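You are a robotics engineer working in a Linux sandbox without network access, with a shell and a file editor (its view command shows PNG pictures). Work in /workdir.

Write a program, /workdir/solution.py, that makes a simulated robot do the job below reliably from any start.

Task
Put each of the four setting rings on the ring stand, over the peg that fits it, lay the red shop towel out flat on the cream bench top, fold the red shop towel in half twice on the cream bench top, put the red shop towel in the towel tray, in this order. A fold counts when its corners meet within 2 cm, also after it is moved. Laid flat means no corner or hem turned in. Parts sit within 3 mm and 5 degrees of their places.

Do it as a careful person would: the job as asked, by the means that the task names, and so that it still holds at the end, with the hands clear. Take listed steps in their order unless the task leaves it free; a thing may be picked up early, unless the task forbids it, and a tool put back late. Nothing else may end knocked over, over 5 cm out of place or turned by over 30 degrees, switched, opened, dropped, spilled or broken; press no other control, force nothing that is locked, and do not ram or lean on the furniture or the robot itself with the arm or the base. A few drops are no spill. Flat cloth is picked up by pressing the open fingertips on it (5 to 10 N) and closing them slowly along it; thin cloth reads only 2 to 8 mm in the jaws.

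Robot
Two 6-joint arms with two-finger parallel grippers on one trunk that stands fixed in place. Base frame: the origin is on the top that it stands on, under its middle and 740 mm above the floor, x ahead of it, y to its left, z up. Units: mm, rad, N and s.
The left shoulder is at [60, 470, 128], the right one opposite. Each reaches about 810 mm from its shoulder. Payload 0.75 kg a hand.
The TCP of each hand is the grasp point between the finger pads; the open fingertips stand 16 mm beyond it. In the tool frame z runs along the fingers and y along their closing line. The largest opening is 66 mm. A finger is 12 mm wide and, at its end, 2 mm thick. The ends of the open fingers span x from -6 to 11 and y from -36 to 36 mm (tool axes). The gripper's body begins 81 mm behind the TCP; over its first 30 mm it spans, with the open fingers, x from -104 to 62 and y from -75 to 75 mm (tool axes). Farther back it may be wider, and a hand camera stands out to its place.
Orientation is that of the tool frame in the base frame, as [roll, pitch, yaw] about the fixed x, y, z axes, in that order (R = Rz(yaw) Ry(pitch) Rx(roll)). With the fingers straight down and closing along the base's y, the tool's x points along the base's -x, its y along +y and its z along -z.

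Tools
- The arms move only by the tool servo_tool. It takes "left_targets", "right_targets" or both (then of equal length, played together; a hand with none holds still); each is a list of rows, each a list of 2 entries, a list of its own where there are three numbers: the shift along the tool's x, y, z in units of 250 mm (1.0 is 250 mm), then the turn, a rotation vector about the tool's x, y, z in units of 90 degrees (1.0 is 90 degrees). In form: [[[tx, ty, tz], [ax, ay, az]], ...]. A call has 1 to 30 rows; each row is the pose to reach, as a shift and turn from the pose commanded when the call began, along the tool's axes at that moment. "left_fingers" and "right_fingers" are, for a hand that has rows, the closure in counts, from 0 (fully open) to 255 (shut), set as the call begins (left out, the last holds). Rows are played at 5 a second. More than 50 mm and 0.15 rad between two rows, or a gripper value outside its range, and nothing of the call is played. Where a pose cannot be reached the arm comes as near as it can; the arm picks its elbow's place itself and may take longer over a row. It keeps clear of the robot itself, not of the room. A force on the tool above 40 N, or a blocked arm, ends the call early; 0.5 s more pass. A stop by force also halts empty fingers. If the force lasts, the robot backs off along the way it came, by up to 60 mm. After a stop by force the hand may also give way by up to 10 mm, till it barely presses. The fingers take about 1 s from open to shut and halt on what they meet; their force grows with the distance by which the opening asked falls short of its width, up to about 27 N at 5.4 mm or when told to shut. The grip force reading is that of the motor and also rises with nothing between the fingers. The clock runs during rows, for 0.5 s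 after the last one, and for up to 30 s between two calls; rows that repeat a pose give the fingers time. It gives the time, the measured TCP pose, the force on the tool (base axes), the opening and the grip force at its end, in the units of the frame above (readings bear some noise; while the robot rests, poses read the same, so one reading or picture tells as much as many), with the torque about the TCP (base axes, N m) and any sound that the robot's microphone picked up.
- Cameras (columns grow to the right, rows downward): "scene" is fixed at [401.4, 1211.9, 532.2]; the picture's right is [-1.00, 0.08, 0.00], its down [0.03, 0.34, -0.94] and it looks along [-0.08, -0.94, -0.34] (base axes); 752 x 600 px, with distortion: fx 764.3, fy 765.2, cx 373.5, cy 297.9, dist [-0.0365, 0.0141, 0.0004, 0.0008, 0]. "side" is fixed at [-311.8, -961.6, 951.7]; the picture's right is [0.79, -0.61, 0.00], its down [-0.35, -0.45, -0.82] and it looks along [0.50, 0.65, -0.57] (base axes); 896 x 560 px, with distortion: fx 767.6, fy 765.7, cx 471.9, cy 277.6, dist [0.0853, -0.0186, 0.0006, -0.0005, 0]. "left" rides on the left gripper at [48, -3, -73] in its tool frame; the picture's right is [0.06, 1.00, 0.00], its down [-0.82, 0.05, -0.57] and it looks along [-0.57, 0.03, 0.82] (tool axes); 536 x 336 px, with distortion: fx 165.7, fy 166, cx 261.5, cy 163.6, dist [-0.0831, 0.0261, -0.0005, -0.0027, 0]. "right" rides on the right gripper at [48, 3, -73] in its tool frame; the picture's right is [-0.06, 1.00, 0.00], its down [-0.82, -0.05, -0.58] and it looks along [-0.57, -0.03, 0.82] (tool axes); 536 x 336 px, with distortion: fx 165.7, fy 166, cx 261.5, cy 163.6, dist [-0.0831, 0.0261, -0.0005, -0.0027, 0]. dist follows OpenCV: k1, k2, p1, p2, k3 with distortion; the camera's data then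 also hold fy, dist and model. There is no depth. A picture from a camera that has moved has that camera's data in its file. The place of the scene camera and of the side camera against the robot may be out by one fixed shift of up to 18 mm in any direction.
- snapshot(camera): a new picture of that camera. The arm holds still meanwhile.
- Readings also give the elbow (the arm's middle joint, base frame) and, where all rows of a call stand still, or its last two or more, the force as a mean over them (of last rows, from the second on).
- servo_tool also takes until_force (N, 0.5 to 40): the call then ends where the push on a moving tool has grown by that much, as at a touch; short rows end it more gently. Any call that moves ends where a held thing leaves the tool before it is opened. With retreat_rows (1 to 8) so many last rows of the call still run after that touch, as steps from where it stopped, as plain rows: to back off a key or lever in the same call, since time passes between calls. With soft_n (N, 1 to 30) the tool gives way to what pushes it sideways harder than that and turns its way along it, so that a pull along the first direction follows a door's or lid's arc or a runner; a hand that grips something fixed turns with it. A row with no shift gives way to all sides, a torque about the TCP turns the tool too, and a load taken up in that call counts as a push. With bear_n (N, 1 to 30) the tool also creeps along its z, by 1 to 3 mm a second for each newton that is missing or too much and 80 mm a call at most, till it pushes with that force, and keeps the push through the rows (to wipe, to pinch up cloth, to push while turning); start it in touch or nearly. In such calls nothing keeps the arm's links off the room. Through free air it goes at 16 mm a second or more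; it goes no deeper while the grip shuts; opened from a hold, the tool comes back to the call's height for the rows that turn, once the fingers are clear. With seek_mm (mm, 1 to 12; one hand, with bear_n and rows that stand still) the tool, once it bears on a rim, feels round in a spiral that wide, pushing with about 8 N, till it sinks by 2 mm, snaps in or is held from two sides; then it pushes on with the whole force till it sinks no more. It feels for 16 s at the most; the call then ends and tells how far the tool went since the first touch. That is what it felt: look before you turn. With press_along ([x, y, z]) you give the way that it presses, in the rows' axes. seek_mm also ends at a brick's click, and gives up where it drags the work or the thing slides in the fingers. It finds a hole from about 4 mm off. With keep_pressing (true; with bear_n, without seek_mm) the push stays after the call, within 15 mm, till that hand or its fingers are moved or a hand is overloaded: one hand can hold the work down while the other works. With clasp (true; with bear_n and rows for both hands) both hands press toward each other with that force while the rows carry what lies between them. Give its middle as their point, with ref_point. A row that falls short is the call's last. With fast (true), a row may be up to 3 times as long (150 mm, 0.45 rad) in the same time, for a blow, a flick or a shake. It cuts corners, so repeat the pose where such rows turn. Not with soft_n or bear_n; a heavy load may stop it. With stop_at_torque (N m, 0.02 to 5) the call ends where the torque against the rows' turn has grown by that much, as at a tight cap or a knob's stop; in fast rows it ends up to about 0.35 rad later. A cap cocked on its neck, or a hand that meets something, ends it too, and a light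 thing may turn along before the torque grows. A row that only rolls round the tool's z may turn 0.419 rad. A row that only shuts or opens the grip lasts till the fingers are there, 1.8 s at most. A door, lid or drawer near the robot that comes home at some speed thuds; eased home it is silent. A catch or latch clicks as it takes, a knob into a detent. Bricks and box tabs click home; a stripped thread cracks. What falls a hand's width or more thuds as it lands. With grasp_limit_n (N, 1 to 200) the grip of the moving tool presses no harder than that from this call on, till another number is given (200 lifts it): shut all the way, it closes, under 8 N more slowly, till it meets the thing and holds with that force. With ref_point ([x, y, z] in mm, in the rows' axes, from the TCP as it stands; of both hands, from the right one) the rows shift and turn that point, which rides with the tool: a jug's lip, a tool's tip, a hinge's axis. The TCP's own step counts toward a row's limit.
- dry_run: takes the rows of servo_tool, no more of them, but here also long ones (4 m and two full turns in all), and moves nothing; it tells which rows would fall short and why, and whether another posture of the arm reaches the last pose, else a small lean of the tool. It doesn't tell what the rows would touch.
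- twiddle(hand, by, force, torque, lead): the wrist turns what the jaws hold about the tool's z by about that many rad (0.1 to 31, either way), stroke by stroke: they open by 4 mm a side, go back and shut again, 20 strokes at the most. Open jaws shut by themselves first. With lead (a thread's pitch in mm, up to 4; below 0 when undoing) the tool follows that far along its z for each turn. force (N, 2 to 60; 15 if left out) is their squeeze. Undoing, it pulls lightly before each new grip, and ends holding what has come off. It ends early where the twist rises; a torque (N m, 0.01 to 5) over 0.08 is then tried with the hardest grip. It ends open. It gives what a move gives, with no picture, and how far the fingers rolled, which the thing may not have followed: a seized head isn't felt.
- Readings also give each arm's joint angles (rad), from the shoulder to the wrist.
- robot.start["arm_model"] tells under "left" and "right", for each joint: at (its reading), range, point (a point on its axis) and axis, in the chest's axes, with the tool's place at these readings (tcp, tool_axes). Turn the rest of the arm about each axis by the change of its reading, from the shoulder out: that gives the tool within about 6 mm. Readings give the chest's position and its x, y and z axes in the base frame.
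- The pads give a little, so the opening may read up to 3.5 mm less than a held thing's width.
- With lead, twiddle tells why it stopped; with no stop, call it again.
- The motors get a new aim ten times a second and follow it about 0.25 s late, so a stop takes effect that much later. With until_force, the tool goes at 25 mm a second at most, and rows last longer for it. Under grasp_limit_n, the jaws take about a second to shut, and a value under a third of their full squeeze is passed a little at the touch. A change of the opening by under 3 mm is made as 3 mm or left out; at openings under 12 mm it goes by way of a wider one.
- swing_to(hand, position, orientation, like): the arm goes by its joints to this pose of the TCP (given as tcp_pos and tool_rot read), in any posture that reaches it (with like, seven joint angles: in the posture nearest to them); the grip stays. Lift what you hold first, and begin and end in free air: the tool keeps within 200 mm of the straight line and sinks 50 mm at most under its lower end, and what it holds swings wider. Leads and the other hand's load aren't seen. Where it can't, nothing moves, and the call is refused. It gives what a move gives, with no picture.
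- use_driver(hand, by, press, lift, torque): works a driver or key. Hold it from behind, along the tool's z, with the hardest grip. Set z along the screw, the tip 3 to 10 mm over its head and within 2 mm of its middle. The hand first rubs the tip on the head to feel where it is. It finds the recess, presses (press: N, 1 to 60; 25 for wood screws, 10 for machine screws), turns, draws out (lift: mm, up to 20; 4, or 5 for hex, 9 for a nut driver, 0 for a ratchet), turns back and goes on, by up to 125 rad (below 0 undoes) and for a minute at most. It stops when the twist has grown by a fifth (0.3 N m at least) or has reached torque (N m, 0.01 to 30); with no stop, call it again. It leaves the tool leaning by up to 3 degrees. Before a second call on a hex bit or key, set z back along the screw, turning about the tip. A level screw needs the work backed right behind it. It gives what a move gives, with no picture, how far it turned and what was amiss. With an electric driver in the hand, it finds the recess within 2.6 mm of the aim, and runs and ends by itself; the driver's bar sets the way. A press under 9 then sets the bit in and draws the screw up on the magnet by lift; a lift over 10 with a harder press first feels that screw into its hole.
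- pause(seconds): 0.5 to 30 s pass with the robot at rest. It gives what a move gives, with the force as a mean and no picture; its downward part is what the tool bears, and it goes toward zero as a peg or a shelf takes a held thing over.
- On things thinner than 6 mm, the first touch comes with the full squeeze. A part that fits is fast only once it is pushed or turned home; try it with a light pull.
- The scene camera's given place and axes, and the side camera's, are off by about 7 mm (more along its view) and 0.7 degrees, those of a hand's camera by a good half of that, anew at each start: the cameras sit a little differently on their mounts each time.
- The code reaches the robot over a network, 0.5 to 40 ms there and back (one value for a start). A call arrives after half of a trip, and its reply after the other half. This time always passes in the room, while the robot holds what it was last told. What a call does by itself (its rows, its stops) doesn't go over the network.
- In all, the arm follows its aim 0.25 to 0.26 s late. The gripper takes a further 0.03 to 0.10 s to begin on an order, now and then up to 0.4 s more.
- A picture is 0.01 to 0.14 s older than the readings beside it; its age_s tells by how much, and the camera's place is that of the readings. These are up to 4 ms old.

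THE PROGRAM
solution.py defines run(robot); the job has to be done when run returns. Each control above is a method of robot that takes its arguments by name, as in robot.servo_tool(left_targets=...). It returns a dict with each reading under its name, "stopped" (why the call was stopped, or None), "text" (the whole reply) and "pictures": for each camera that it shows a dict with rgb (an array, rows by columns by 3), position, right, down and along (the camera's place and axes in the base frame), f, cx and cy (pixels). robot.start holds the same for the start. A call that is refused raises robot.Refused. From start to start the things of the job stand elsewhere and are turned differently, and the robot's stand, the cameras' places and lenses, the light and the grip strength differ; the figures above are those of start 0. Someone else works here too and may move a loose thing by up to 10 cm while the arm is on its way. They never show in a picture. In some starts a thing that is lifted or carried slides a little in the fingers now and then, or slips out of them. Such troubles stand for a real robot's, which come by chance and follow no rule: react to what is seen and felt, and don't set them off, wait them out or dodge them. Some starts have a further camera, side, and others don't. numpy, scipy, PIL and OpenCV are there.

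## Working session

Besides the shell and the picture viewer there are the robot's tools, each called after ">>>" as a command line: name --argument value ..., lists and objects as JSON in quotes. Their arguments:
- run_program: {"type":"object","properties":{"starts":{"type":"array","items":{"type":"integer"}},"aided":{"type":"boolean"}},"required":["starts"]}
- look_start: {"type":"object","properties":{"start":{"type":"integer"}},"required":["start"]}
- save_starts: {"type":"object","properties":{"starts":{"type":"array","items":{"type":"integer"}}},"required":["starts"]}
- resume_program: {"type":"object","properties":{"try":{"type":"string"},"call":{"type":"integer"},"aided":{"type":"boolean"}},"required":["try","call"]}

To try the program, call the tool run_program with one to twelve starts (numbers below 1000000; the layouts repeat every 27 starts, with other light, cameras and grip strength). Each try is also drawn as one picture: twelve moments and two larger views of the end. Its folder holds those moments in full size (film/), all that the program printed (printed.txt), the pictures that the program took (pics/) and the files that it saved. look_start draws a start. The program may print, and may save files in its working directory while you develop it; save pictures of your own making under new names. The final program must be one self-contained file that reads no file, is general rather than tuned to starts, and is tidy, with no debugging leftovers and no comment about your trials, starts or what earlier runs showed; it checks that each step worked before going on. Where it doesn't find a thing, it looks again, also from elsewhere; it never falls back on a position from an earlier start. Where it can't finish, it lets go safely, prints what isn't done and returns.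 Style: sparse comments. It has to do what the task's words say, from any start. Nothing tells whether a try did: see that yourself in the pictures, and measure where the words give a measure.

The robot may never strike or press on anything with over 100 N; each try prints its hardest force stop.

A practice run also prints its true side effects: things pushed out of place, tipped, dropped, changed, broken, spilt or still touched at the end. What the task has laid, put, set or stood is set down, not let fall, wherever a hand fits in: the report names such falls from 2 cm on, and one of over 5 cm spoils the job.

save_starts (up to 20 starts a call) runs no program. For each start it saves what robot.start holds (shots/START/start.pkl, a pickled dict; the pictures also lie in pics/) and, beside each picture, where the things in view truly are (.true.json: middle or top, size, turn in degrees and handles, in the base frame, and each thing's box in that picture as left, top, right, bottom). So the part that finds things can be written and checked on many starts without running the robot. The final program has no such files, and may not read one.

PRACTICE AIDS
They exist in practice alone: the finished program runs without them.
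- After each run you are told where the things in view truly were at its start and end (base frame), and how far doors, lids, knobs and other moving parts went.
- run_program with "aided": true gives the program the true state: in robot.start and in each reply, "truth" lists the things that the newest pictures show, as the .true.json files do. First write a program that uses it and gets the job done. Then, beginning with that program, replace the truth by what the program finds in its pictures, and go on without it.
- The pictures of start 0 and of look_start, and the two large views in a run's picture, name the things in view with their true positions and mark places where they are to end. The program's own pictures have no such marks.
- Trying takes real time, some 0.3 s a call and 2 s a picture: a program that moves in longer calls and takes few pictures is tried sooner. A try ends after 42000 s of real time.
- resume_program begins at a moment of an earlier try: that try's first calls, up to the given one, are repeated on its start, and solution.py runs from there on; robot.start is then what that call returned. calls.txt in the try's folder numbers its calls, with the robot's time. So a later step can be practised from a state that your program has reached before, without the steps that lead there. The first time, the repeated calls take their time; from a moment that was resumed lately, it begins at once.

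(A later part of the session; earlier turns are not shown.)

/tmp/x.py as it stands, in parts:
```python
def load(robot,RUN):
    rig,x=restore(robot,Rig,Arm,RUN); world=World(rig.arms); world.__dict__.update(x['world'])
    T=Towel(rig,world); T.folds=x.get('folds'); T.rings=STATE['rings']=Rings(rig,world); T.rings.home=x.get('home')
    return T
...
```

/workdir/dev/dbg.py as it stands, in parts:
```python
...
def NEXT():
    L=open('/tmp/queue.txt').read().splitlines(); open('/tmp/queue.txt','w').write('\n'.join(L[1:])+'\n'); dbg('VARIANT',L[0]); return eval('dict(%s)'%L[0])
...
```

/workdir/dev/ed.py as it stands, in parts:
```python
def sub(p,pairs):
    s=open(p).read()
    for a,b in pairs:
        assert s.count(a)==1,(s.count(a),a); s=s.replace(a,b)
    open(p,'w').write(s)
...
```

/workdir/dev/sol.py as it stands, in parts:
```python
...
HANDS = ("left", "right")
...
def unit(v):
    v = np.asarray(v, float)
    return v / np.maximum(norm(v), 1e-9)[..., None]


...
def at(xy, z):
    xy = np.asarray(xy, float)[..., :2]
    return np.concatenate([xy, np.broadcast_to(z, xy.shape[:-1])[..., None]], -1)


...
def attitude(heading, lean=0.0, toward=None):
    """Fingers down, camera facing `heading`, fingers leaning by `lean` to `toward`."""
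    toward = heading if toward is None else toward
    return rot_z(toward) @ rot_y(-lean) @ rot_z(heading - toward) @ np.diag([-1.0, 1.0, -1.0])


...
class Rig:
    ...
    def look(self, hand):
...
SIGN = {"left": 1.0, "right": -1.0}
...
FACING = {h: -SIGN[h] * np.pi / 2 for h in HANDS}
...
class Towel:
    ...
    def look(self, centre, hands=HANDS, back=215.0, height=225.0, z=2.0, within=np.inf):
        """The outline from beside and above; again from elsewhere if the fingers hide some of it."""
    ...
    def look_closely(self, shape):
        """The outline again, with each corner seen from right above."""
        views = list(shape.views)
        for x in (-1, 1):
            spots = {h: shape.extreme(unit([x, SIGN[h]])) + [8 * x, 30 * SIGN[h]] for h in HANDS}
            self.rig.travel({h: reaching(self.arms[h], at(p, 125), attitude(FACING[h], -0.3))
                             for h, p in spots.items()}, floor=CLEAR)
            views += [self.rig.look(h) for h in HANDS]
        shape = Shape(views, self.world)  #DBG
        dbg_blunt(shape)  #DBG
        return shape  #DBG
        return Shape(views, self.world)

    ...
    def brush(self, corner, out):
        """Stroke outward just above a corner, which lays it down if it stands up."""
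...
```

```bash
cd /workdir && cat src/a_core.py
```

```text
"""Rings onto their pegs, then spread, fold and stow the shop towel."""
import itertools

import cv2
import numpy as np
from scipy.optimize import least_squares
from scipy.spatial.transform import Rotation

cv2.setNumThreads(1)

HANDS = ("left", "right")
JOINTS = [0, 1, 3, 4, 5, 6]
UP = np.array([0.0, 0.0, 1.0])
OPEN = 66.0
TIP = 16.0
CLEAR = 125.0


class Trouble(Exception):
    """A step did not work out."""


class Lost(Trouble):
    """A thing is not where it was."""


class Missed(Trouble):
    """The fingers shut on nothing."""


class Refusal(Trouble):
    """The robot would not make a move."""


# ---------------------------------------------------------------- geometry

def rot(v):
    return cv2.Rodrigues(np.asarray(v, float))[0]


def rot_y(a):
    c, s = np.cos(a), np.sin(a)
    return np.array([[c, 0, s], [0, 1, 0], [-s, 0, c]])


def rot_z(a):
    c, s = np.cos(a), np.sin(a)
    return np.array([[c, -s, 0], [s, c, 0], [0, 0, 1]])


def turn_of(R):
    return Rotation.from_matrix(R).as_rotvec()


def pose(p, R):
    T = np.eye(4)
    T[:3, :3], T[:3, 3] = R, p
    return T


def invert(T):
    return pose(-T[:3, :3].T @ T[:3, 3], T[:3, :3].T)


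def carry(T, points):
    return np.asarray(points, float) @ T[:3, :3].T + T[:3, 3]


def shifted(T, d):
    return pose(T[:3, 3] + d, T[:3, :3])


def blend(A, B, t):
    R = A[:3, :3] @ rot(t * turn_of(A[:3, :3].T @ B[:3, :3]))
    return pose(A[:3, 3] + t * (B[:3, 3] - A[:3, 3]), R)


def gap(A, B):
    """Distance and angle between two poses."""
    c = (np.sum(A[:3, :3] * B[:3, :3]) - 1) / 2
    return norm(A[:3, 3] - B[:3, 3]), np.arccos(np.clip(c, -1, 1))


def norm(v):
    return np.linalg.norm(v, axis=-1)


def unit(v):
    v = np.asarray(v, float)
    return v / np.maximum(norm(v), 1e-9)[..., None]


def way(a):
    return np.stack([np.cos(a), np.sin(a)], -1)


def bearing(v):
    return np.arctan2(v[..., 1], v[..., 0])


def wrap(a):
    return (a + np.pi) % (2 * np.pi) - np.pi


def across(v):
    return np.stack([-v[..., 1], v[..., 0]], -1)


def at(xy, z):
    xy = np.asarray(xy, float)[..., :2]
    return np.concatenate([xy, np.broadcast_to(z, xy.shape[:-1])[..., None]], -1)


def frame(place):
    """The pose of a thing that stands at (x, y, turn)."""
    return pose(at(place, 0.0), rot_z(place[2]))


def compass(n):
    return way(np.arange(n) * 2 * np.pi / n)


def attitude(heading, lean=0.0, toward=None):
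    """Fingers down, camera facing `heading`, fingers leaning by `lean` to `toward`."""
    toward = heading if toward is None else toward
    return rot_z(toward) @ rot_y(-lean) @ rot_z(heading - toward) @ np.diag([-1.0, 1.0, -1.0])


# ---------------------------------------------------------------- arms

class Arm:
    """Kinematics of one arm, its calibration and what it was last told."""

    def __init__(self, name, start):
        model = start["arm_model"][name]
        points = np.array(model["point"])[JOINTS]
        q = np.array(model["at"])[JOINTS]
        self.name = name
        self.limits = np.array(model["range"])[JOINTS]
        self.sign = np.sign(model["axis"][0][2])
        self.shoulder = points[1] + start["chest position"]
        self.upper = (rot_z(self.sign * q[0]) @ rot_y(q[1])).T @ (points[2] - points[1]) * [1, 0, 1]
        self.fore = norm(points[4] - points[2])
        self.hand = norm(np.array(model["tcp"]) - points[4])
        self.rest = pose(self.shoulder * [1, 1, 0] + [260, 0, 280], attitude(0.0))
        self.offset = np.zeros(6)
        self.mount_given = None
        self.mount_error = np.eye(4)
        self.read(start)
        self.forget_command()

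    def read(self, reply):
        R = Rotation.from_euler("xyz", reply[self.name + "_tool_rot"]).as_matrix()
        self.reading = pose(reply[self.name + "_tcp_pos"], R)
        self.q = self.joints(self.reading)
        self.force = np.array(reply.get(self.name + "_mean force", reply[self.name + "_contact_force"]))
        self.width = reply[self.name + "_gripper_width"]

    def forget_command(self):
        self.command = self.q - (self.play(self.q, 1) + self.play(self.q, -1)) / 2
        self.in_step = False

    def strayed(self):
        lag = self.q - self.command
        return np.any(lag < self.play(self.q, 1) - 0.06) or np.any(lag > self.play(self.q, -1) + 0.06)

    def tool(self, q):
        base = rot_z(self.sign * q[0])
        elbow = base @ rot_y(q[1] + q[2])
        R = elbow @ rot_z(self.sign * q[3]) @ rot_y(q[4]) @ rot_z(self.sign * q[5])
        p = self.shoulder + base @ rot_y(q[1]) @ self.upper + elbow[:, 2] * self.fore + R[:, 2] * self.hand
        return pose(p, R)

    def joints(self, T):
        w = T[:3, 3] - self.hand * T[:3, 2] - self.shoulder
        a, b, d = norm(self.upper), self.fore, norm(w)
        crank = np.arctan2(self.upper[0], self.upper[2])
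        bend = np.arccos(np.clip((d * d - a * a - b * b) / (2 * a * b), -1, 1))
        slope = np.arctan2(np.hypot(w[0], w[1]), w[2]) - np.arctan2(b * np.sin(bend), a + b * np.cos(bend))
        swing = np.arctan2(w[1], w[0])
        R = (rot_z(swing) @ rot_y(slope + bend)).T @ T[:3, :3]
        roll, pitch = np.arctan2(R[1, 2], R[0, 2]), np.arccos(np.clip(R[2, 2], -1, 1))
        spin = np.arctan2(R[2, 1], -R[2, 0])
        return np.array([self.sign * swing, slope - crank, bend + crank, self.sign * roll, pitch, self.sign * spin])

    def stretch(self, T):
        return norm(T[:3, 3] - self.hand * T[:3, 2] - self.shoulder)

    def reaches(self, T, stretch=586.0):
        if not 170 < self.stretch(T) < stretch:
            return False
        q, margin = self.joints(T) - self.offset, np.array([0.1, 0.05, 0.1, 0.1, 0.08, 0.18])
        inside = np.all(q > self.limits[:, 0] + margin) and np.all(q < self.limits[:, 1] - margin)
        return bool(inside and q[4] > 0.15 and abs(q[3]) < 1.9)

    def can_follow(self, route):
        """Whether all poses are in reach, without a joint having to swing round between them."""
        q = np.array([self.joints(T) for T in route])
        return all(self.reaches(T, 600) for T in route[1:]) and np.abs(np.diff(q, axis=0)).max() < 2.0

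    def play(self, q, direction):
        """How far each joint stays off its command after moving that way."""
        out = norm((rot_y(q[1]) @ self.upper + rot_y(q[1] + q[2])[:, 2] * self.fore)[:1])
        rising = np.array([-3.0, 2.0, -1.0, -3.0, -4.0, -4.0])
        falling = np.array([3.0, 0.085 * out, 16.0, 3.0, 4.0, 4.0])
        return np.where(np.asarray(direction) > 0, rising, falling) / 1000

    @property
    def true(self):
        return self.tool(self.q + self.offset)

    @property
    def mount(self):
        return self.mount_given @ self.mount_error

    def outward(self, p):
        return bearing(np.asarray(p, float)[:2] - self.shoulder[:2])

    def span(self, p):
        return norm(np.asarray(p, float)[..., :2] - self.shoulder[:2])


class Rig:
    """Moves and pictures, all in calibrated poses."""

    def __init__(self, robot):
        self.robot = robot
        self.arms = {h: Arm(h, robot.start) for h in HANDS}
        self.stopped = None
        for h, arm in self.arms.items():
            arm.mount_given = invert(arm.reading) @ View(robot.start["pictures"][h]).T

    def call(self, tool, **arguments):
        try:
            reply = getattr(self.robot, tool)(**arguments)
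        except self.robot.Refused as refusal:
            raise Refusal(str(refusal))
        for arm in self.arms.values():
            arm.read(reply)
        self.stopped = reply["stopped"]
        return reply

    def pause(self, seconds=0.5):
        self.call("pause", seconds=seconds)

    def look(self, hand):
        view = View(self.robot.snapshot(camera=hand)["pictures"][hand])
        view.arm = arm = self.arms[hand]
        view.q = arm.joints(view.T @ invert(arm.mount_given))
        view.width = arm.width
        view.place()
        dbg_view(view)  #DBG
        return view

    def send(self, paths, widths=None, **options):
        """Play joint commands as rows."""
        rows = max(len(p) for p in paths.values())
        paths = {h: list(p) + [p[-1]] * (rows - len(p)) for h, p in paths.items()}
        for first in range(0, rows, 30):
            arguments = dict(options)
            for h, path in paths.items():
                arm = self.arms[h]
                back = invert(arm.tool(arm.command))
                steps = [back @ arm.tool(q) for q in path[first:first + 30]]
                arguments[h + "_targets"] = [
                    [(D[:3, 3] / 250).tolist(), (turn_of(D[:3, :3]) / (np.pi / 2)).tolist()] for D in steps]
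                if widths and h in widths:
                    arguments[h + "_fingers"] = int(round(255 * (1 - np.clip(widths[h] / OPEN, 0, 1))))
            self.call("servo_tool", **arguments)
            for h, path in paths.items():
                self.arms[h].command = path[first:first + 30][-1]
                dbg_stray(self.arms[h], options)  #DBG
                if self.stopped or "bear_n" in options or self.arms[h].strayed():
                    self.arms[h].forget_command()
            if self.stopped:
                raise Trouble(self.stopped)

    def follow(self, paths, rest=1, **options):
        """Follow true joint paths, leading each joint by its play."""
        commands = {}
        for h, path in paths.items():
            arm = self.arms[h]
            last, lag, commands[h] = arm.q, arm.q - arm.command, []
            for q in path:
                q = q - arm.offset
                step = q - last
                if np.abs(step).max() > 1.0:
                    raise Refusal("the wrist can't follow that way")
                room = np.minimum(4 * np.abs(step), 0.02)
                lag = lag + np.clip(arm.play(q, step) - lag, -room, room)
                commands[h].append(q - lag)
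                last = q
            commands[h] += commands[h][-1:] * rest
        self.send(self.within_row_limits(commands, 3.1 if options.get("fast") else 1), **options)

    def within_row_limits(self, commands, pace=1):
        rows = max(len(p) for p in commands.values())
        paths = {h: [self.arms[h].command] + p + p[-1:] * (rows - len(p)) for h, p in commands.items()}
        out = {h: [] for h in paths}
        for k in range(rows):
            gaps = [gap(self.arms[h].tool(p[k]), self.arms[h].tool(p[k + 1])) for h, p in paths.items()]
            n = int(max(max(d / 47, a / 0.14) for d, a in gaps) / pace) + 1
            for h, p in paths.items():
                out[h] += [p[k] + (p[k + 1] - p[k]) * (i + 1) / n for i in range(n)]
        return out

    def move(self, goals, step=30.0, **options):
        """Straight moves through one pose or a list of poses a hand, the hands in time."""
        goals = {h: [self.arms[h].true] + (g if isinstance(g, list) else [g]) for h, g in goals.items()}
        paths = {h: [] for h in goals}
        for k in range(len(next(iter(goals.values()))) - 1):
            gaps = [gap(g[k], g[k + 1]) for g in goals.values()]
            n = int(max(max(d / step, a / 0.11) for d, a in gaps)) + 1
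            for h, g in goals.items():
                paths[h] += [self.arms[h].joints(blend(g[k], g[k + 1], (i + 1) / n)) for i in range(n)]
        self.follow(paths, **options)

    def travel(self, goals, floor=0.0, step=42.0, **options):
        """Go by the joints, rising to `floor` first and coming down from it last."""
        routes = {}
        for h, goal in goals.items():
            arm = self.arms[h]
            routes[h] = [arm.true, self.raised(arm, arm.true, floor), self.raised(arm, goal, floor), goal]
        if not all(self.arms[h].in_step for h in goals):
            self.move({h: r[1] for h, r in routes.items()})
            for h in goals:
                self.get_in_step(h)
                routes[h][0] = routes[h][1] = self.arms[h].true
        paths = {h: [] for h in goals}
        for k in range(3):
            ends = {h: [self.arms[h].joints(T) for T in r[k:k + 2]] for h, r in routes.items()}
            size = max(max(gap(r[k], r[k + 1])[0] / step, np.abs(ends[h][1] - ends[h][0]).max() / 0.125)
                       for h, r in routes.items())
            n = int(np.ceil(size - 0.05))
            for h, (a, b) in ends.items():
                for i in range(n):
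                    t = (i + 1) / n
                    on_line = self.arms[h].joints(blend(routes[h][k], routes[h][k + 1], t))
                    paths[h].append(a + (b - a) * t if k == 1 else on_line)
        if not next(iter(paths.values())):
            paths = {h: [self.arms[h].joints(goal)] for h, goal in goals.items()}
        self.follow(paths, **options)

    @staticmethod
    def raised(arm, T, z):
        """The pose lifted to height z, drawn toward the shoulder as far as reach demands."""
        if T[2, 3] >= z:
            return T
        T = pose(at(T[:3, 3], z), T[:3, :3])
        for _ in range(40):
            if arm.stretch(T) < 598:
                break
            T = shifted(T, -5 * at(way(arm.outward(T[:3, 3])), 0))
        return T

    def get_in_step(self, hand, goal=None):
        """Rows count from the commanded pose, which only an absolute move makes known."""
        arm = self.arms[hand]
        if goal is None and arm.in_step:
            return
        q = arm.command
        if goal is not None:
            q = arm.joints(goal) - arm.offset
            q = q - arm.play(q, q - arm.q)
        T = arm.tool(q)
        try:
            self.call("swing_to", hand=hand, position=T[:3, 3].tolist(), like=np.insert(q, 2, 0.0).tolist(),
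                      orientation=Rotation.from_matrix(T[:3, :3]).as_euler("xyz").tolist())
        except Refusal:
            dbg('swing refused')  #DBG
            return None if goal is None else self.move({hand: goal}, step=10)
        arm.command, arm.in_step = q, True
        if self.stopped:
            arm.forget_command()
            raise Trouble(self.stopped)

    def creep(self, hand, goals):
        """Go through close-set poses one call each, learning the joints' play on the way."""
        arm, joint, extra = self.arms[hand], np.arange(6), np.zeros((2, 6))
        for goal in goals:
            q = arm.joints(goal) - arm.offset
            step = q - arm.q
            moving, side = np.abs(step) * [450, 450, 380, 200, 200, 60] > 0.25, (step > 0).astype(int)
            lag, expected = arm.q - arm.command, arm.play(q, step)
            command = np.where(moving, q - expected - extra[side, joint], arm.command)
            n = int(gap(arm.true, goal)[0] / 6) + 1
            first = arm.command + np.where(moving, lag - expected - extra[side, joint], 0) * 0.7
            rows = [first + (command - first) * (k + 1) / n for k in range(n)]
            self.send(self.within_row_limits({hand: rows + rows[-1:]}))
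            extra[side, joint] = np.where(moving, arm.q - arm.command - expected, extra[side, joint])
            dbg('    creep', arm.true[:3, 3] - goal[:3, 3], np.degrees(gap(arm.true, goal)[1]), 'F', arm.force)  #DBG

    def grip(self, widths, rows=5, **options):
        self.send({h: [self.arms[h].command] * rows for h in widths}, widths, **options)

    def press(self, hand, force, rows=4, wiggle=0.0, twist=0.0):
        """Bear straight down, circling and twisting a little if asked."""
        arm = self.arms[hand]
        T, t = arm.tool(arm.command), np.linspace(0, 1, rows)
        circle = way(5 * np.pi * t) * np.minimum(1, 3 * np.minimum(t, 1 - t))[:, None]
        path = [arm.joints(pose(T[:3, 3] + at(wiggle * d, 0), rot_z(twist * d[0]) @ T[:3, :3])) for d in circle]
        self.send({hand: path}, bear_n=force, press_along=(-T[2, :3]).tolist())

    def make_room(self, hand):
        """Send the other arm to its resting place."""
        for h, arm in self.arms.items():
            if h != hand and gap(arm.true, arm.rest)[0] > 40:
                self.travel({h: arm.rest}, floor=CLEAR, rest=0)


# ---------------------------------------------------------------- pictures

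class View:
    """One picture with its camera."""

    def __init__(self, picture):
        self.rgb = np.ascontiguousarray(picture["rgb"])
        self.K = np.array([[picture["f"], 0, picture["cx"]],
                           [0, picture.get("fy", picture["f"]), picture["cy"]], [0, 0, 1.0]])
        self.dist = np.array(picture.get("dist", np.zeros(5)), float)
        u, _, v = np.linalg.svd(np.array([picture["right"], picture["down"], picture["along"]], float).T)
        self.T = pose(picture["position"], u @ v)
        self.arm = self.q = self.width = self.tool = self.bench = None

    def place(self):
        self.tool = self.arm.tool(self.q + self.arm.offset)
        self.T = self.tool @ self.arm.mount

    @property
    def eye(self):
        return self.T[:3, 3]

    def project(self, points):
        c = (np.asarray(points, np.float32) - self.eye.astype(np.float32)) @ self.T[:3, :3].astype(np.float32)
        z = np.maximum(c[..., 2], 1e-3)
        x, y = c[..., 0] / z, c[..., 1] / z
        lost = (x * x + y * y > 6) | (z < 1)
        x, y = np.where(lost, 0, x), np.where(lost, 0, y)
        r = x * x + y * y
        k1, k2, p1, p2, k3 = self.dist.tolist()
        g = 1 + r * (k1 + r * (k2 + r * k3))
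        u = (x * g + 2 * p1 * x * y + p2 * (r + 2 * x * x)) * float(self.K[0, 0]) + float(self.K[0, 2])
        v = (y * g + p1 * (r + 2 * y * y) + 2 * p2 * x * y) * float(self.K[1, 1]) + float(self.K[1, 2])
        return np.stack([np.where(lost, -999, u), np.where(lost, -999, v)], -1)

    def rays(self, pixels):
        pixels = np.asarray(pixels, float)
        n = cv2.undistortPointsIter(pixels.reshape(-1, 1, 2), self.K, self.dist, None, None, (3, 20, 1e-6))
        return at(n.reshape(pixels.shape), 1.0) @ self.T[:3, :3].T

    def hit(self, pixels, z=0.0):
        d = self.rays(pixels)
        return self.eye + d * ((z - self.eye[2]) / np.minimum(d[..., 2], -1e-3))[..., None]

    def sample(self, image, points, outside=0):
        uv = self.project(points)
        flat = uv if uv.ndim == 3 else uv.reshape(1, -1, 2)
        out = cv2.remap(image, flat, None, cv2.INTER_LINEAR, borderValue=(outside,) * 4)
        return out.reshape(uv.shape[:-1] + image.shape[2:])

    def grain(self, points):
        """Size on the bench of one pixel, in mm."""
        depth = np.abs((points - self.eye) @ self.T[:3, 2])
        return depth / self.K[0, 0] * np.sqrt(depth / self.eye[2])

    def tones(self, blur=0.7):
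        """Log brightness, redness and blueness against the bench's own colour."""
        log = np.log(cv2.GaussianBlur(self.rgb.astype(np.float32), (0, 0), blur) + 6)
        tone = np.stack([log.mean(2), log[..., 0] - log[..., 1], log[..., 2] - log[..., 1]], -1)
        if self.bench is None:
            t = tone[::4, ::4].reshape(-1, 3)
            h, w = tone.shape[:2]
            p = self.hit(np.stack(np.meshgrid(np.arange(0, w, 4), np.arange(0, h, 4)), -1).reshape(-1, 2))
            pale = (np.abs(t[:, 1]) < 0.25) & (np.abs(t[:, 2] + 0.15) < 0.35) & (t[:, 0] > np.log(60))
            near = pale & (p[:, 0] > 0) & (p[:, 0] < 660) & (np.abs(p[:, 1]) < 530)
            chosen = t[near] if near.sum() > 100 else t[pale] if pale.any() else t
            self.bench = np.median(chosen, 0)
        return tone - self.bench

    def unhidden(self, blur=0.7):
        """The tones, unknown where the robot hides the scene."""
        tone = self.tones(blur)
        light, red, blue = np.moveaxis(self.tones(1.3), -1, 0)
        dark = (np.abs(red) < 0.2) & (np.abs(blue) < 0.35) & ((light < -1.25) | (light < -0.6) & (blue > 0.045))
        labels = cv2.connectedComponents(dark.astype(np.uint8))[1]
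        rim = np.unique(np.r_[labels[0], labels[-1], labels[:, 0], labels[:, -1]])
        tone[grow(grow(np.isin(labels, rim[rim > 0]), 6), -3)] = np.nan
        return tone

    def cover(self, points):
        """Mask of the hull of some points in the picture."""
        hull = cv2.convexHull(np.round(self.project(points)).astype(np.int32).reshape(-1, 2))
        return cv2.fillConvexPoly(np.zeros(self.rgb.shape[:2], np.uint8), hull, 1) > 0


class Grid:
    """A regular raster over the bench; rows run along x and columns along y."""

    def __init__(self, low, high, cell):
        self.low, self.cell = np.array(low, float), cell
        axes = [np.arange(a, b, cell, dtype=np.float32) for a, b in zip(low, high)]
        self.xy = np.stack(np.meshgrid(*axes, indexing="ij"), -1)
        self.shape = self.xy.shape[:2]

    def points(self, z=0.0):
        return at(self.xy, z).astype(np.float32)

    def place(self, index):
        return self.low + np.asarray(index, float) * self.cell

    def value(self, image, xy, outside=0):
        index = ((np.asarray(xy)[..., 1::-1] - self.low[::-1]) / self.cell).astype(np.float32)
        flat = index if index.ndim == 3 else index.reshape(1, -1, 2)
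        out = cv2.remap(np.asarray(image, np.float32), flat, None, cv2.INTER_LINEAR, borderValue=(outside,) * 4)
        return out.reshape(index.shape[:-1] + image.shape[2:])

    def polygon(self, corners):
        mask = np.zeros(self.shape, np.uint8)
        index = (np.asarray(corners)[:, 1::-1] - self.low[::-1]) / self.cell
        return cv2.fillPoly(mask, [np.round(index * 16).astype(np.int32)], 1, shift=4) > 0


def blur(image, sigma):
    return cv2.GaussianBlur(np.asarray(image, np.float32), (0, 0), sigma)


def grow(mask, radius):
    """Dilate, or erode for a negative radius."""
    disc = cv2.getStructuringElement(cv2.MORPH_ELLIPSE, (2 * abs(radius) + 1,) * 2)
    return (cv2.dilate if radius > 0 else cv2.erode)(mask.astype(np.uint8), disc) > 0


def largest(mask):
    n, labels, stats, _ = cv2.connectedComponentsWithStats(mask.astype(np.uint8))
    return labels == 1 + np.argmax(stats[1:, cv2.CC_STAT_AREA]) if n > 1 else mask
```

```bash
cd /workdir && cat dev/fake.py; cat dev/x_full.py dev/x_w2.py dev/go.sh dev/ed.py; ls dev
```

```text
"""Kinematic dry run of the current solution.py for every line of the queue."""
import sys,os,pickle,traceback; sys.path.insert(0,'/workdir'); os.makedirs('/tmp/fake',exist_ok=True); os.chdir('/tmp/fake')
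import solution as S, numpy as np, cv2
def send(s,paths,widths=None,**o):
    rows=max(map(len,paths.values()))
    for k in range(rows):
        for h,p in paths.items():
            a=s.arms[h]; a.command=p[min(k,len(p)-1)]; a.q=a.command+(a.play(a.command,1)+a.play(a.command,-1))/2
            if widths and h in widths: a.width=max(widths[h],4)
            W['stretch']=max(W['stretch'],a.stretch(a.true)); W['spin']=max(W['spin'],abs(a.q[5])); W['pitch']=min(W['pitch'],a.q[4]); W['room']=min(W['room'],TT[0].room(a.true,a.width)); W['low']=min(W['low'],S.carry(a.true,S.HAND_CLOUD[27:])[:,2].min())
        W['gap']=min(W['gap'],S.hand_gap(*[a.true for a in s.arms.values()]))
S.Rig.send=send; S.Rig.pause=lambda *a:None
S.Rig.get_in_step=lambda s,h,goal=None: goal is None or s.move({h:goal})
for n in 'dbg_snap dbg_hand dbg_stage dbg_keep dbg_pinch dbg_shape dbg'.split(): setattr(S,n,lambda *a,**k:None)
class R: start={}; Refused=Exception
load=S.load; TT=[0]
def myload(robot,ck):
    T=TT[0]=load(robot,ck); n=int(ck.split('_')[-1]); vs=[]
    with open('/workdir/runs/'+ck.split('/')[0]+'/views.pkl','rb') as f:
        try:
            while 1: vs.append(pickle.load(f))
        except EOFError: pass
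    V=[]
    for d in [d for d in vs if d['call']<=n][-2:]:
        v=S.View.__new__(S.View); v.rgb=np.ascontiguousarray(cv2.imdecode(d['png'],1)[...,::-1]); v.K,v.dist,v.T,v.bench=d['K'],d['dist'],d['T'],None; V.append(v)
    shape=S.Shape(V,T.world); T.look=lambda *a,**k:shape
    return T
S.load=myload
for line in open('/tmp/queue.txt').read().split('\n'):
    if not line.strip(): continue
    S.NEXT=lambda:eval('dict(%s)'%line); W=dict(stretch=0,spin=0,pitch=9,gap=999,room=999,low=999)
    try: S.run0(R); r='ok'
    except Exception as e: r=traceback.format_exc()[-300:]
    print(line,'->',{k:round(float(v),2) for k,v in W.items()},r)
_inspect=Towel.inspect
def _spy(s,c,f):
    if STATE['t']>LIMIT: raise Trouble('time')
    return _inspect(s,c,f)
Towel.inspect=_spy; LIMIT=1100
if 'start' in os.getcwd(): EAR=[48,75][VARIANT()%2]
def run0(robot):
    T=quick(robot); shape=T.search(); STATE['inset']=[22,42][VARIANT()//27%2]
    inspect=T.inspect
    def spy(c,f):
        s=inspect(c,f)
        if s.area>0.85: dbg('CORNERS',cstr(cstate(s)))
        if STATE['t']>640: raise Exception('time')
        return s
    T.inspect=spy
    while 1:
        try:
            shape=T.spread(shape); dbg_stage(T,'flat',shape)
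            for k,f in enumerate((T.first_fold,T.second_fold)):
                shape=T.inspect(f(shape,0),k+1); dbg_stage(T,'step%d'%(k+1),shape)
                if not shape.is_folded(k+1): break
        except Trouble as e: dbg('TROUBLE',e); T.let_go(); shape=T.search()
#!/bin/bash
cd /workdir/dev; cat xlib.py $1 > /tmp/x.py; python3 build.py /tmp/x.py; cd /tmp; python3 -c "import sys; sys.path.insert(0,'/workdir'); import solution"
def sub(p,pairs):
    s=open(p).read()
    for a,b in pairs:
        assert s.count(a)==1,(s.count(a),a); s=s.replace(a,b)
    open(p,'w').write(s)
def cut(p,a,b,new):
    s=open(p).read(); i=s.index(a); j=s.index(b,i); open(p,'w').write(s[:i]+new+s[j:])
A,E,F='src/a_core.py','src/e_shape.py','src/f_towel.py'
__pycache__
batch.py
build.py
chain.py
chain2.py
dbg.py
dec.py
ed.py
f1.py
f1b.py
fake.py
fit.py
fit2.py
go.sh
k1.py
last.sh
lay.py
layouts.py
lays.py
lib.py
mont.py
off.py
pinches.py
play.py
play2.py
raw.py
see.sh
seq.py
sfm.py
sol.py
t1.py
t10.py
t11.py
t12.py
t13.py
t2.py
t3.py
t4.py
t5.py
t6.py
t7.py
t8.py
t9.py
trace.py
trans.py
trans2.py
vis.py
x_c1.py
x_c10.py
x_c11.py
x_c12.py
x_c2.py
x_c3.py
x_c4.py
x_c5.py
x_c6.py
x_c7.py
x_c8.py
x_c9.py
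x_cal.py
x_e1.py
x_e10.py
x_e2.py
x_e3.py
x_e4.py
x_e5.py
x_e6.py
x_e7.py
x_e8.py
x_e9.py
x_f1.py
x_f2.py
x_f3.py
x_f4.py
x_f5.py
x_f6.py
x_full.py
x_r1.py
x_r2.py
x_set.py
x_t1.py
x_tmp.py
x_w1.py
x_w2.py
xlib.py
xlib_old.py
zoom.py
```

```bash
cd /workdir && cat dev/dbg.py dev/xlib.py dev/build.py dev/seq.py dev/trans2.py; cat dev/x_tmp.py
```

```text
import sys, os, pickle, time, cv2, numpy as np
np.set_printoptions(precision=2,suppress=True,linewidth=220)
STATE={'robot':None,'n':0,'truth':None,'t':0,'views':0}
def _f(a):
    if isinstance(a,(float,np.floating)): return '%.2f'%a
    return str(a)
def dbg(*a):
    with open('log.txt','a') as f: print('[%d %.0fs]'%(STATE['n'],STATE['t']),*[_f(x) for x in a],file=f)
def truth(name=None):
    T=STATE.setdefault('things',{})
    return T if name is None else T.get(name)
def _note(r):
    if 'time' in r: STATE['t0']=STATE['t']; STATE['t']=r['time']
    for t in r.get('truth') or []:
        STATE.setdefault('things',{})[t['name']+('_top' if 'top' in t else '')]=t
class Spy:
    def __init__(s,robot): s.r=robot; s.start=robot.start; s.Refused=robot.Refused; _note(robot.start); STATE['robot']=s
    def __getattr__(s,n):
        def f(**k):
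            r=getattr(s.r,n)(**k); STATE['n']+=1; _note(r); STATE['last']=r; _text(n,r); return r
        return f
def dbg_view(v):
    v.call=STATE['n']; v.truth=dict(truth())
    d=dict(call=v.call,hand=v.arm.name,q=v.q,T=v.T,tool=v.tool,K=v.K,dist=v.dist,width=v.width,truth=v.truth,t=STATE['t'],png=cv2.imencode('.png',v.rgb[...,::-1])[1])
    with open('views.pkl','ab') as f: pickle.dump(d,f)
def save(name,obj): pickle.dump(obj,open(name+'.pkl','wb'))
def show(name,img):
    img=np.asarray(img)
    if img.dtype!=np.uint8: img=np.clip(img*255,0,255).astype(np.uint8)
    cv2.imwrite('%04d_%s.png'%(STATE['n'],name),img[...,::-1] if img.ndim==3 else img)
def snap(*cams):
    for c in cams: STATE['robot'].snapshot(camera=c)
def checkpoint(rig,**extra):
    d=dict(arms={h:dict(a.__dict__) for h,a in rig.arms.items()},n=STATE['n'],things=STATE.get('things'),extra=extra)
    save('ck_%d'%STATE['n'],d); save('ck_last',d); dbg('checkpoint',STATE['n'],time.strftime('%H:%M:%S'))
def restore(robot,Rig,Arm,path):
    import glob
    d=pickle.load(open('/workdir/runs/'+path+'.pkl','rb'))
    STATE['things']=d['things'] or {}
    robot=Spy(robot); STATE['n']=d['n']
    rig=Rig.__new__(Rig); rig.robot=robot; rig.stopped=None; rig.arms={}
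    for h,x in d['arms'].items(): a=Arm.__new__(Arm); a.__dict__.update(x); rig.arms[h]=a
    return rig,d['extra']
def towel():
    t=truth('red shop towel'); return {k:t[k] for k in t if k not in('name','box')}
def corners():
    t=truth('red shop towel'); return np.array(t['own_corners']) if t else np.zeros((4,3))
def dbg_shape(s,tone):
    if STATE.get('robot') is None: return
    C=corners(); t=truth('red shop towel') or {}
    dbg('shape area %.2f'%s.area,'len',[int(x.length) for x in s.sides],'bow',[int(x.bow) for x in s.sides],'corners',s.corners.round().astype(int).tolist(),'| true',C.astype(int).tolist(),t.get('lies_open'),t.get('top_z'))
    im=np.clip(np.exp(tone[...,:1]+np.stack([tone[...,1]*2-tone[...,2],-tone[...,1]-tone[...,2],tone[...,2]*2-tone[...,1]],-1)/3)*190,0,255).astype(np.uint8)
    im=np.ascontiguousarray(im); px=lambda p: tuple(np.round((np.array(p)[1::-1]-s.grid.low[::-1])/s.grid.cell).astype(int).tolist())
    for c in s.corners: cv2.circle(im,px(c),3,(0,0,255),1)
    for c in C: cv2.circle(im,px(c),2,(0,255,0),-1)
    j,i=px(s.centre); im=cv2.copyMakeBorder(im,170,170,170,170,0)[i:i+340,j:j+340]
    show('shape',im[::-1,::-1])
def dbg_pinch(what,rig,poses):
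    for h,T in poses.items():
        a=rig.arms[h]; tip=lambda T:T[:3,3]+16*T[:3,2]; d=tip(a.true)-tip(T)
        dbg(' ',what,h,'at',tip(T)[:2].round(),'err',d.round(1),'closing %.1f'%(d@T[:3,1]),'lean %.2f'%np.arccos(-T[2,2]),'F',a.force[2],'w',a.width)
def dbg_keep(t,what):
    checkpoint(t.rig,world=t.world.__dict__,place=t.place,what=what)
def dbg_snap(what):
    r=STATE['robot'].snapshot(camera='scene'); p=r['pictures']['scene']
    show(what,np.ascontiguousarray(p['rgb'][30:430,176:576])); dbg('  '+what,corners().astype(int).tolist())
def VARIANT():
    return int(os.getcwd().split('start')[-1])

def _text(n,r):
    import re
    L=[l for l in r.get('text','').splitlines() if l.strip() and not re.match(r'(time|left_\w+|right_\w+|chest \w+|left_joint angles|right_joint angles|left_mean force|right_mean force|truth)\b',l)]
    if L and n!='snapshot':
        with open('text.txt','a') as f: print('[%d]'%STATE['n'],n,' | '.join(L)[:500],file=f)

def dbg_stray(a,options):
    if 'bear_n' not in options and a.strayed(): dbg('STRAYED',a.name,((a.q-a.command)*1000).round(),'q',a.q,'F',a.force)
def dbg_snap(what,cam='scene'):
    r=STATE['robot'].snapshot(camera=cam); p=r['pictures'][cam]
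    im=p['rgb'][30:430,176:576] if cam=='scene' else p['rgb'][60:460,300:700]
    show(what,np.ascontiguousarray(im)); dbg('  '+what,corners().astype(int).tolist())
def MINE():
    return os.getcwd().split('/')[-1]
def dbg_snap(what,cam='scene'):
    if cam not in STATE['robot'].start['pictures']: cam='scene'
    r=STATE['robot'].snapshot(camera=cam); p=r['pictures'][cam]
    if cam=='scene': im=p['rgb'][30:430,176:576]
    else:
        c=corners().mean(0)-p['position']; z=c@p['along']; u=int(p['cx']+p['f']*(c@p['right'])/z); v=int(p['cy']+p['f']*(c@p['down'])/z)-20
        im=cv2.resize(cv2.copyMakeBorder(p['rgb'],100,100,100,100,0)[v:v+200,u:u+200],None,fx=2,fy=2,interpolation=cv2.INTER_CUBIC)
    show(what,np.ascontiguousarray(im)); dbg('  '+what,corners().astype(int).tolist())
def NEXT():
    L=open('/tmp/queue.txt').read().splitlines(); open('/tmp/queue.txt','w').write('\n'.join(L[1:])+'\n'); dbg('VARIANT',L[0]); return eval('dict(%s)'%L[0])
def dbg_begin(robot):
    dbg('begin',time.strftime('%H:%M:%S')); return Spy(robot)
def dbg_keep(t,what,rings=None):
    if rings is not None: STATE['rings']=rings
    r=STATE.get('rings')
    dbg('KEEP',what); checkpoint(t.rig,world=t.world.__dict__,folds=t.folds,what=what,home=None if r is None else r.home)
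def dbg_stage(T,what,shape):
    C=corners(); D=np.linalg.norm(C[:,None]-C[None],axis=-1); L,a,b=shape.measure()
    dbg('STAGE',what,'near',np.sort(D,1)[:,1].round().astype(int).tolist(),'max %.0f'%D.max(),'open',(truth('red shop towel') or {}).get('lies_open'),'| seen',L.round().astype(int).tolist(),'lacks %.0f strays %.0f area %.3f'%(a,b,shape.area),'|',C.astype(int).tolist()); dbg_keep(T,what)
def dbg_end(world,rings,undone):
    dbg('END',undone,None if rings.home is None else world.stand-rings.home,time.strftime('%H:%M:%S'))
def dbg_hand(what,cam,point,half=60,k=3):
    r=STATE['robot'].snapshot(camera=cam); p=r['pictures'][cam]; c=np.array(point,float)-p['position']; c=np.array([c@p['right'],c@p['down'],c@p['along']])
    u,v=cv2.projectPoints(c[None],np.zeros(3),np.zeros(3),np.array([[p['f'],0,p['cx']],[0,p['f'],p['cy']],[0,0,1.]]),np.array(p['dist']))[0][0,0].clip(0,[535,335]).astype(int)
    show(what,cv2.resize(cv2.copyMakeBorder(p['rgb'],half,half,half,half,0)[v:v+2*half,u:u+2*half],None,fx=k,fy=k,interpolation=cv2.INTER_CUBIC)); dbg('  '+what,corners().astype(int).tolist())
def cstate(shape):
    C=corners(); B=shape.box(); out=[]
    for c in C:
        b=B[np.linalg.norm(B-c[:2],axis=1).argmin()]; d=np.linalg.norm(b-c[:2])
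        out.append((b,'B' if c[2]>3 and (d>11 or c[2]>9) else 'A' if d>13 else '.',int(d),int(c[2])))
    return out
def cstr(S): return ' '.join('%s%d/%d'%s[1:] for s in S)
def dbg_blunt(shape):
    b=shape.blunt(); dbg('CORNERS',*['%s%d/%d'%s[1:]+'/%.0f'%b[np.linalg.norm(shape.corners-s[0],axis=1).argmin()] for s in cstate(shape)])
def load(robot,RUN):
    rig,x=restore(robot,Rig,Arm,RUN); world=World(rig.arms); world.__dict__.update(x['world'])
    T=Towel(rig,world); T.folds=x.get('folds'); T.rings=STATE['rings']=Rings(rig,world); T.rings.home=x.get('home')
    return T
run0=run
def run(robot):
    import traceback
    try: run0(robot)
    except Exception: dbg('CRASH',traceback.format_exc()); print('crash')
def quick(robot):
    robot=dbg_begin(robot); rig=Rig(robot); world=World(rig.arms); rings,T=Rings(rig,world),Towel(rig,world)
    get_bearings(rig,world); dbg_keep(T,'aside',rings); return T
def cstate(shape):
    """for each true corner: its box corner, kind, inward displacement, z"""
    C=corners(); B=shape.box(); out=[]
    for c in C:
        b=B[norm(B-c[:2]).argmin()]; d=norm(b-c[:2])
        out.append((b,'B' if c[2]>3 and (d>11 or c[2]>9) else 'A' if d>13 else '.',int(d),int(c[2])))
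    return out
def cstr(S): return ' '.join('%s%d/%d'%s[1:] for s in S)
import sys,glob,re
final='--final' in sys.argv
extra=[a for a in sys.argv[1:] if not a.startswith('--')]
src=''.join(open(f).read() for f in sorted(glob.glob('/workdir/src/[a-y]_*.py')))
if final:
    src=''.join(l for l in src.splitlines(True) if '#DBG' not in l)
    src=src.rstrip()+'\n'
else:
    src=src.replace('import itertools\n',"import sys; sys.path.insert(0,'/workdir/dev')\nfrom dbg import *\nimport itertools\n",1)
    open('/workdir/dev/sol.py','w').write(src)
    for e in extra: src+='\n'+open(e).read()
open('/workdir/solution.py','w').write(src)
import sys,re,glob,numpy as np
for d in sorted(glob.glob('runs/%s_*'%sys.argv[1]),key=lambda d:int(d.split('start')[1])):
    if len(sys.argv)>2 and d.split('start')[1] not in sys.argv[2:]: continue
    o=[]; order=range(4)
    for l in open(d+'/log.txt').read().splitlines():
        n=l.split()[0][1:] if l.strip() else ''
        if ' hang1 ' in l: o.append('| U'+n)
        elif ' hang3 ' in l: o.append('| L'+n); order=np.argsort(np.array(eval(l.split('hang3')[1]))[:,2]); o.append('t%d%d'%tuple(sorted(order[:2])))
        elif 'shape area' in l:
            a=l.split()[4][-3:] if l.split()[4][0]=='0' else '1.0'
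            if o and re.fullmatch(r'\.\d\d|1\.0',o[-1]) and abs(float(o[-1])-float(a))<0.05: o.pop()
            o.append(a)
        elif 'CORNERS' in l: o.append('('+' '.join(x if x[0]!='.' else '.'+''.join(x.split('/')[2:]) for x in l.split()[3:])+')')
        elif 'TROUBLE' in l: o.append('!'+l.split('TROUBLE')[1][1:22].replace("the fingers didn't ca",'miss'))
        elif 'STAGE' in l: o.append('FLAT' if 'flat' in l else '| %s@%s %s'%(l.split()[3].upper(),n,re.search(r'near (\[.*?\])',l)[1].replace(' ','')))
        elif 'OP ' in l: o.append('| '+l.split('OP ')[1]+'@'+n)
        elif 'END' in l or 'FAILED' in l or 'Error' in l: o.append(l[:90])
    print(d[5:],' '.join(o))
import sys,re,glob,numpy as np
from collections import Counter
N={}
for d in sorted(sum([glob.glob('runs/%s_*'%r) for r in sys.argv[1:]],[])):
    prev=None; job=None; var=int(d.split('start')[1])//27%2
    L=open(d+'/log.txt').read().splitlines()
    for i,l in enumerate(L):
        if ' VAR ' in l: var=l.split(' VAR ')[1]
        if ' hang3 ' in l: H=np.array(eval(l.split('hang3')[1])); job=np.argsort(H[:,2]),prev,'+' if H[:,0].mean()>315 else '-',var
        elif ' hang' in l: job=None
        if 'shape area' in l: prev=None
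        if 'CORNERS' in l:
            prev=[('A' if int(x[1:].split('/')[0])>22 and int(x.split('/')[1])<4 else 'B' if x[0]=='B' and (int(x[1:].split('/')[0])>16 or int(x.split('/')[1])>12) else '.') for x in l.split()[3:]]
            if job:
                for k in range(4): N.setdefault(('trail',job[2]) if k in job[0][:2] else ('lead',str(job[3])),Counter())[(job[1][k] if job[1] else '?')+prev[k]]+=1
            job=None
for k in sorted(N): print(k,sorted(N[k].items()))
RUN='036_start4/ck_263'
def stage(T,what):
    C=corners(); D=norm(C[:,None]-C[None]); D2=norm(C[:,None,:2]-C[None,:,:2])
    dbg('STAGE',what,C.astype(int).tolist(),'nearest',np.sort(D,1)[:,1].round(),'max3 %.0f max2 %.0f'%(D.max(),D2.max())); dbg_keep(T,what)
def cloth(rig,world,shape=None):
    place=np.array([260.0,world.tray[1]+117.5+154+35]); place[1]=max(place[1],5)
    T=Towel(rig,world,place)
    try:
        shape=T.spread(shape or T.search()); stage(T,'flat')
        shape=T.first_fold(shape); stage(T,'fold1')
        shape=T.second_fold(shape); stage(T,'fold2')
        shape=T.stow(shape); stage(T,'tray')
    except Trouble as t: dbg('FAILED',t); T.let_go()
def run(robot):
    import traceback
    try: run0(robot)
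    except Exception: dbg('CRASH',traceback.format_exc()); print('crash')
def run0(robot):
    if 'RUN' in globals():
        rig,x=resume(robot,RUN); world=World(rig.arms); world.__dict__.update(x['world'])
    else:
        robot=Spy(robot); rig=Rig(robot); dbg(time.strftime('%H:%M:%S'))
        views=survey(rig); dbg('cal',calibrate(rig.arms,views))
        world=World(rig.arms); dbg(world.read(views))
        Rings(rig,world).seat_all(); dbg('RINGS',world.seated)
        checkpoint(rig,world=world.__dict__)
    cloth(rig,world)
def dbg_snap(w): raise RuntimeError('stop')
```

```bash
cd /workdir && python3 - <<'E'
import sys; sys.path.insert(0,'dev')
from ed import *
sub(F,[("+ [8 * x, 30 * SIGN[h]] for h in HANDS}","+ [8 * x, 22 * SIGN[h]] for h in HANDS}"),("at(p, 125), attitude(FACING[h], -0.3))","at(p, 115), attitude(FACING[h], -0.1))")])
E
cat /tmp/queue.txt; cat > dev/x_q.py <<'E'
def run0(robot):
    v=NEXT(); T=load(robot,v['ck']); shape=T.look(T.place)
    shape=T.look_closely(shape)
    if v.get('brush'):
        for c in shape.corners: T.brush(c,unit(c-shape.centre))
E
grep -h "STAGE flat" -H runs/070_*/log.txt | cut -c1-50 | head -20
```

```text
runs/070_start10/log.txt:[212 326s] STAGE flat nea
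runs/070_start21/log.txt:[195 280s] STAGE flat nea
runs/070_start40/log.txt:[305 504s] STAGE flat nea
runs/070_start64/log.txt:[364 634s] STAGE flat nea
runs/070_start67/log.txt:[188 278s] STAGE flat nea
runs/070_start67/log.txt:[252 393s] STAGE flat nea
runs/070_start75/log.txt:[189 281s] STAGE flat nea
runs/070_start75/log.txt:[315 543s] STAGE flat nea
runs/070_start91/log.txt:[216 314s] STAGE flat nea
```

```bash
cd /workdir && for c in 070_start10/ck_212 070_start21/ck_195 070_start40/ck_305 070_start64/ck_364 070_start67/ck_188 070_start75/ck_189 070_start91/ck_216; do echo "ck='$c'"; echo "ck='$c',brush=1"; done > /tmp/queue.txt; dev/go.sh x_q.py; python3 dev/fake.py
```

```text
ck='070_start10/ck_212' -> {'stretch': 501.46, 'spin': 0.5, 'pitch': 1.3, 'gap': 37.74, 'room': 37.29, 'low': 158.55} hot(camera=hand)["pictures"][hand])
                ~~~~~~~~~~~~~~~~~~~^^^^^^^^^^^^^
  File "/workdir/dev/dbg.py", line 20, in f
    r=getattr(s.r,n)(**k); STATE['n']+=1; _note(r); STATE['last']=r; _text(n,r); return r
      ~~~~~~~^^^^^^^
AttributeError: type object 'R' has no attribute 'snapshot'

ck='070_start10/ck_212',brush=1 -> {'stretch': 501.46, 'spin': 0.5, 'pitch': 1.3, 'gap': 37.74, 'room': 37.29, 'low': 158.55} hot(camera=hand)["pictures"][hand])
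                ~~~~~~~~~~~~~~~~~~~^^^^^^^^^^^^^
  File "/workdir/dev/dbg.py", line 20, in f
    r=getattr(s.r,n)(**k); STATE['n']+=1; _note(r); STATE['last']=r; _text(n,r); return r
      ~~~~~~~^^^^^^^
AttributeError: type object 'R' has no attribute 'snapshot'

ck='070_start21/ck_195' -> {'stretch': 477.76, 'spin': 0.26, 'pitch': 1.31, 'gap': 54.81, 'room': 30.49, 'low': 158.37} hot(camera=hand)["pictures"][hand])
                ~~~~~~~~~~~~~~~~~~~^^^^^^^^^^^^^
  File "/workdir/dev/dbg.py", line 20, in f
    r=getattr(s.r,n)(**k); STATE['n']+=1; _note(r); STATE['last']=r; _text(n,r); return r
      ~~~~~~~^^^^^^^
AttributeError: type object 'R' has no attribute 'snapshot'

ck='070_start21/ck_195',brush=1 -> {'stretch': 477.76, 'spin': 0.26, 'pitch': 1.31, 'gap': 54.81, 'room': 30.49, 'low': 158.37} hot(camera=hand)["pictures"][hand])
                ~~~~~~~~~~~~~~~~~~~^^^^^^^^^^^^^
  File "/workdir/dev/dbg.py", line 20, in f
    r=getattr(s.r,n)(**k); STATE['n']+=1; _note(r); STATE['last']=r; _text(n,r); return r
      ~~~~~~~^^^^^^^
AttributeError: type object 'R' has no attribute 'snapshot'

ck='070_start40/ck_305' -> {'stretch': 559.22, 'spin': 0.82, 'pitch': 1.27, 'gap': 42.68, 'room': 112.11, 'low': 159.29} hot(camera=hand)["pictures"][hand])
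                ~~~~~~~~~~~~~~~~~~~^^^^^^^^^^^^^
  File "/workdir/dev/dbg.py", line 20, in f
    r=getattr(s.r,n)(**k); STATE['n']+=1; _note(r); STATE['last']=r; _text(n,r); return r
      ~~~~~~~^^^^^^^
AttributeError: type object 'R' has no attribute 'snapshot'

ck='070_start40/ck_305',brush=1 -> {'stretch': 559.22, 'spin': 0.82, 'pitch': 1.27, 'gap': 42.68, 'room': 112.11, 'low': 159.29} hot(camera=hand)["pictures"][hand])
                ~~~~~~~~~~~~~~~~~~~^^^^^^^^^^^^^
  File "/workdir/dev/dbg.py", line 20, in f
    r=getattr(s.r,n)(**k); STATE['n']+=1; _note(r); STATE['last']=r; _text(n,r); return r
      ~~~~~~~^^^^^^^
AttributeError: type object 'R' has no attribute 'snapshot'

ck='070_start64/ck_364' -> {'stretch': 500.97, 'spin': 0.5, 'pitch': 1.3, 'gap': 35.96, 'room': 31.0, 'low': 158.38} hot(camera=hand)["pictures"][hand])
                ~~~~~~~~~~~~~~~~~~~^^^^^^^^^^^^^
  File "/workdir/dev/dbg.py", line 20, in f
    r=getattr(s.r,n)(**k); STATE['n']+=1; _note(r); STATE['last']=r; _text(n,r); return r
      ~~~~~~~^^^^^^^
AttributeError: type object 'R' has no attribute 'snapshot'

ck='070_start64/ck_364',brush=1 -> {'stretch': 500.97, 'spin': 0.5, 'pitch': 1.3, 'gap': 35.96, 'room': 31.0, 'low': 158.38} hot(camera=hand)["pictures"][hand])
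                ~~~~~~~~~~~~~~~~~~~^^^^^^^^^^^^^
  File "/workdir/dev/dbg.py", line 20, in f
    r=getattr(s.r,n)(**k); STATE['n']+=1; _note(r); STATE['last']=r; _text(n,r); return r
      ~~~~~~~^^^^^^^
AttributeError: type object 'R' has no attribute 'snapshot'

ck='070_start67/ck_188' -> {'stretch': 501.09, 'spin': 0.54, 'pitch': 1.28, 'gap': 40.54, 'room': 32.9, 'low': 158.48} hot(camera=hand)["pictures"][hand])
                ~~~~~~~~~~~~~~~~~~~^^^^^^^^^^^^^
  File "/workdir/dev/dbg.py", line 20, in f
    r=getattr(s.r,n)(**k); STATE['n']+=1; _note(r); STATE['last']=r; _text(n,r); return r
      ~~~~~~~^^^^^^^
AttributeError: type object 'R' has no attribute 'snapshot'

ck='070_start67/ck_188',brush=1 -> {'stretch': 501.09, 'spin': 0.54, 'pitch': 1.28, 'gap': 40.54, 'room': 32.9, 'low': 158.48} hot(camera=hand)["pictures"][hand])
                ~~~~~~~~~~~~~~~~~~~^^^^^^^^^^^^^
  File "/workdir/dev/dbg.py", line 20, in f
    r=getattr(s.r,n)(**k); STATE['n']+=1; _note(r); STATE['last']=r; _text(n,r); return r
      ~~~~~~~^^^^^^^
AttributeError: type object 'R' has no attribute 'snapshot'

ck='070_start75/ck_189' -> {'stretch': 499.56, 'spin': 0.48, 'pitch': 1.3, 'gap': 37.11, 'room': 31.61, 'low': 158.42} hot(camera=hand)["pictures"][hand])
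                ~~~~~~~~~~~~~~~~~~~^^^^^^^^^^^^^
  File "/workdir/dev/dbg.py", line 20, in f
    r=getattr(s.r,n)(**k); STATE['n']+=1; _note(r); STATE['last']=r; _text(n,r); return r
      ~~~~~~~^^^^^^^
AttributeError: type object 'R' has no attribute 'snapshot'

ck='070_start75/ck_189',brush=1 -> {'stretch': 499.56, 'spin': 0.48, 'pitch': 1.3, 'gap': 37.11, 'room': 31.61, 'low': 158.42} hot(camera=hand)["pictures"][hand])
                ~~~~~~~~~~~~~~~~~~~^^^^^^^^^^^^^
  File "/workdir/dev/dbg.py", line 20, in f
    r=getattr(s.r,n)(**k); STATE['n']+=1; _note(r); STATE['last']=r; _text(n,r); return r
      ~~~~~~~^^^^^^^
AttributeError: type object 'R' has no attribute 'snapshot'

ck='070_start91/ck_216' -> {'stretch': 559.15, 'spin': 0.8, 'pitch': 1.29, 'gap': 42.17, 'room': 107.16, 'low': 159.49} hot(camera=hand)["pictures"][hand])
                ~~~~~~~~~~~~~~~~~~~^^^^^^^^^^^^^
  File "/workdir/dev/dbg.py", line 20, in f
    r=getattr(s.r,n)(**k); STATE['n']+=1; _note(r); STATE['last']=r; _text(n,r); return r
      ~~~~~~~^^^^^^^
AttributeError: type object 'R' has no attribute 'snapshot'

ck='070_start91/ck_216',brush=1 -> {'stretch': 559.15, 'spin': 0.8, 'pitch': 1.29, 'gap': 42.17, 'room': 107.16, 'low': 159.49} hot(camera=hand)["pictures"][hand])
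                ~~~~~~~~~~~~~~~~~~~^^^^^^^^^^^^^
  File "/workdir/dev/dbg.py", line 20, in f
    r=getattr(s.r,n)(**k); STATE['n']+=1; _note(r); STATE['last']=r; _text(n,r); return r
      ~~~~~~~^^^^^^^
AttributeError: type object 'R' has no attribute 'snapshot'
```

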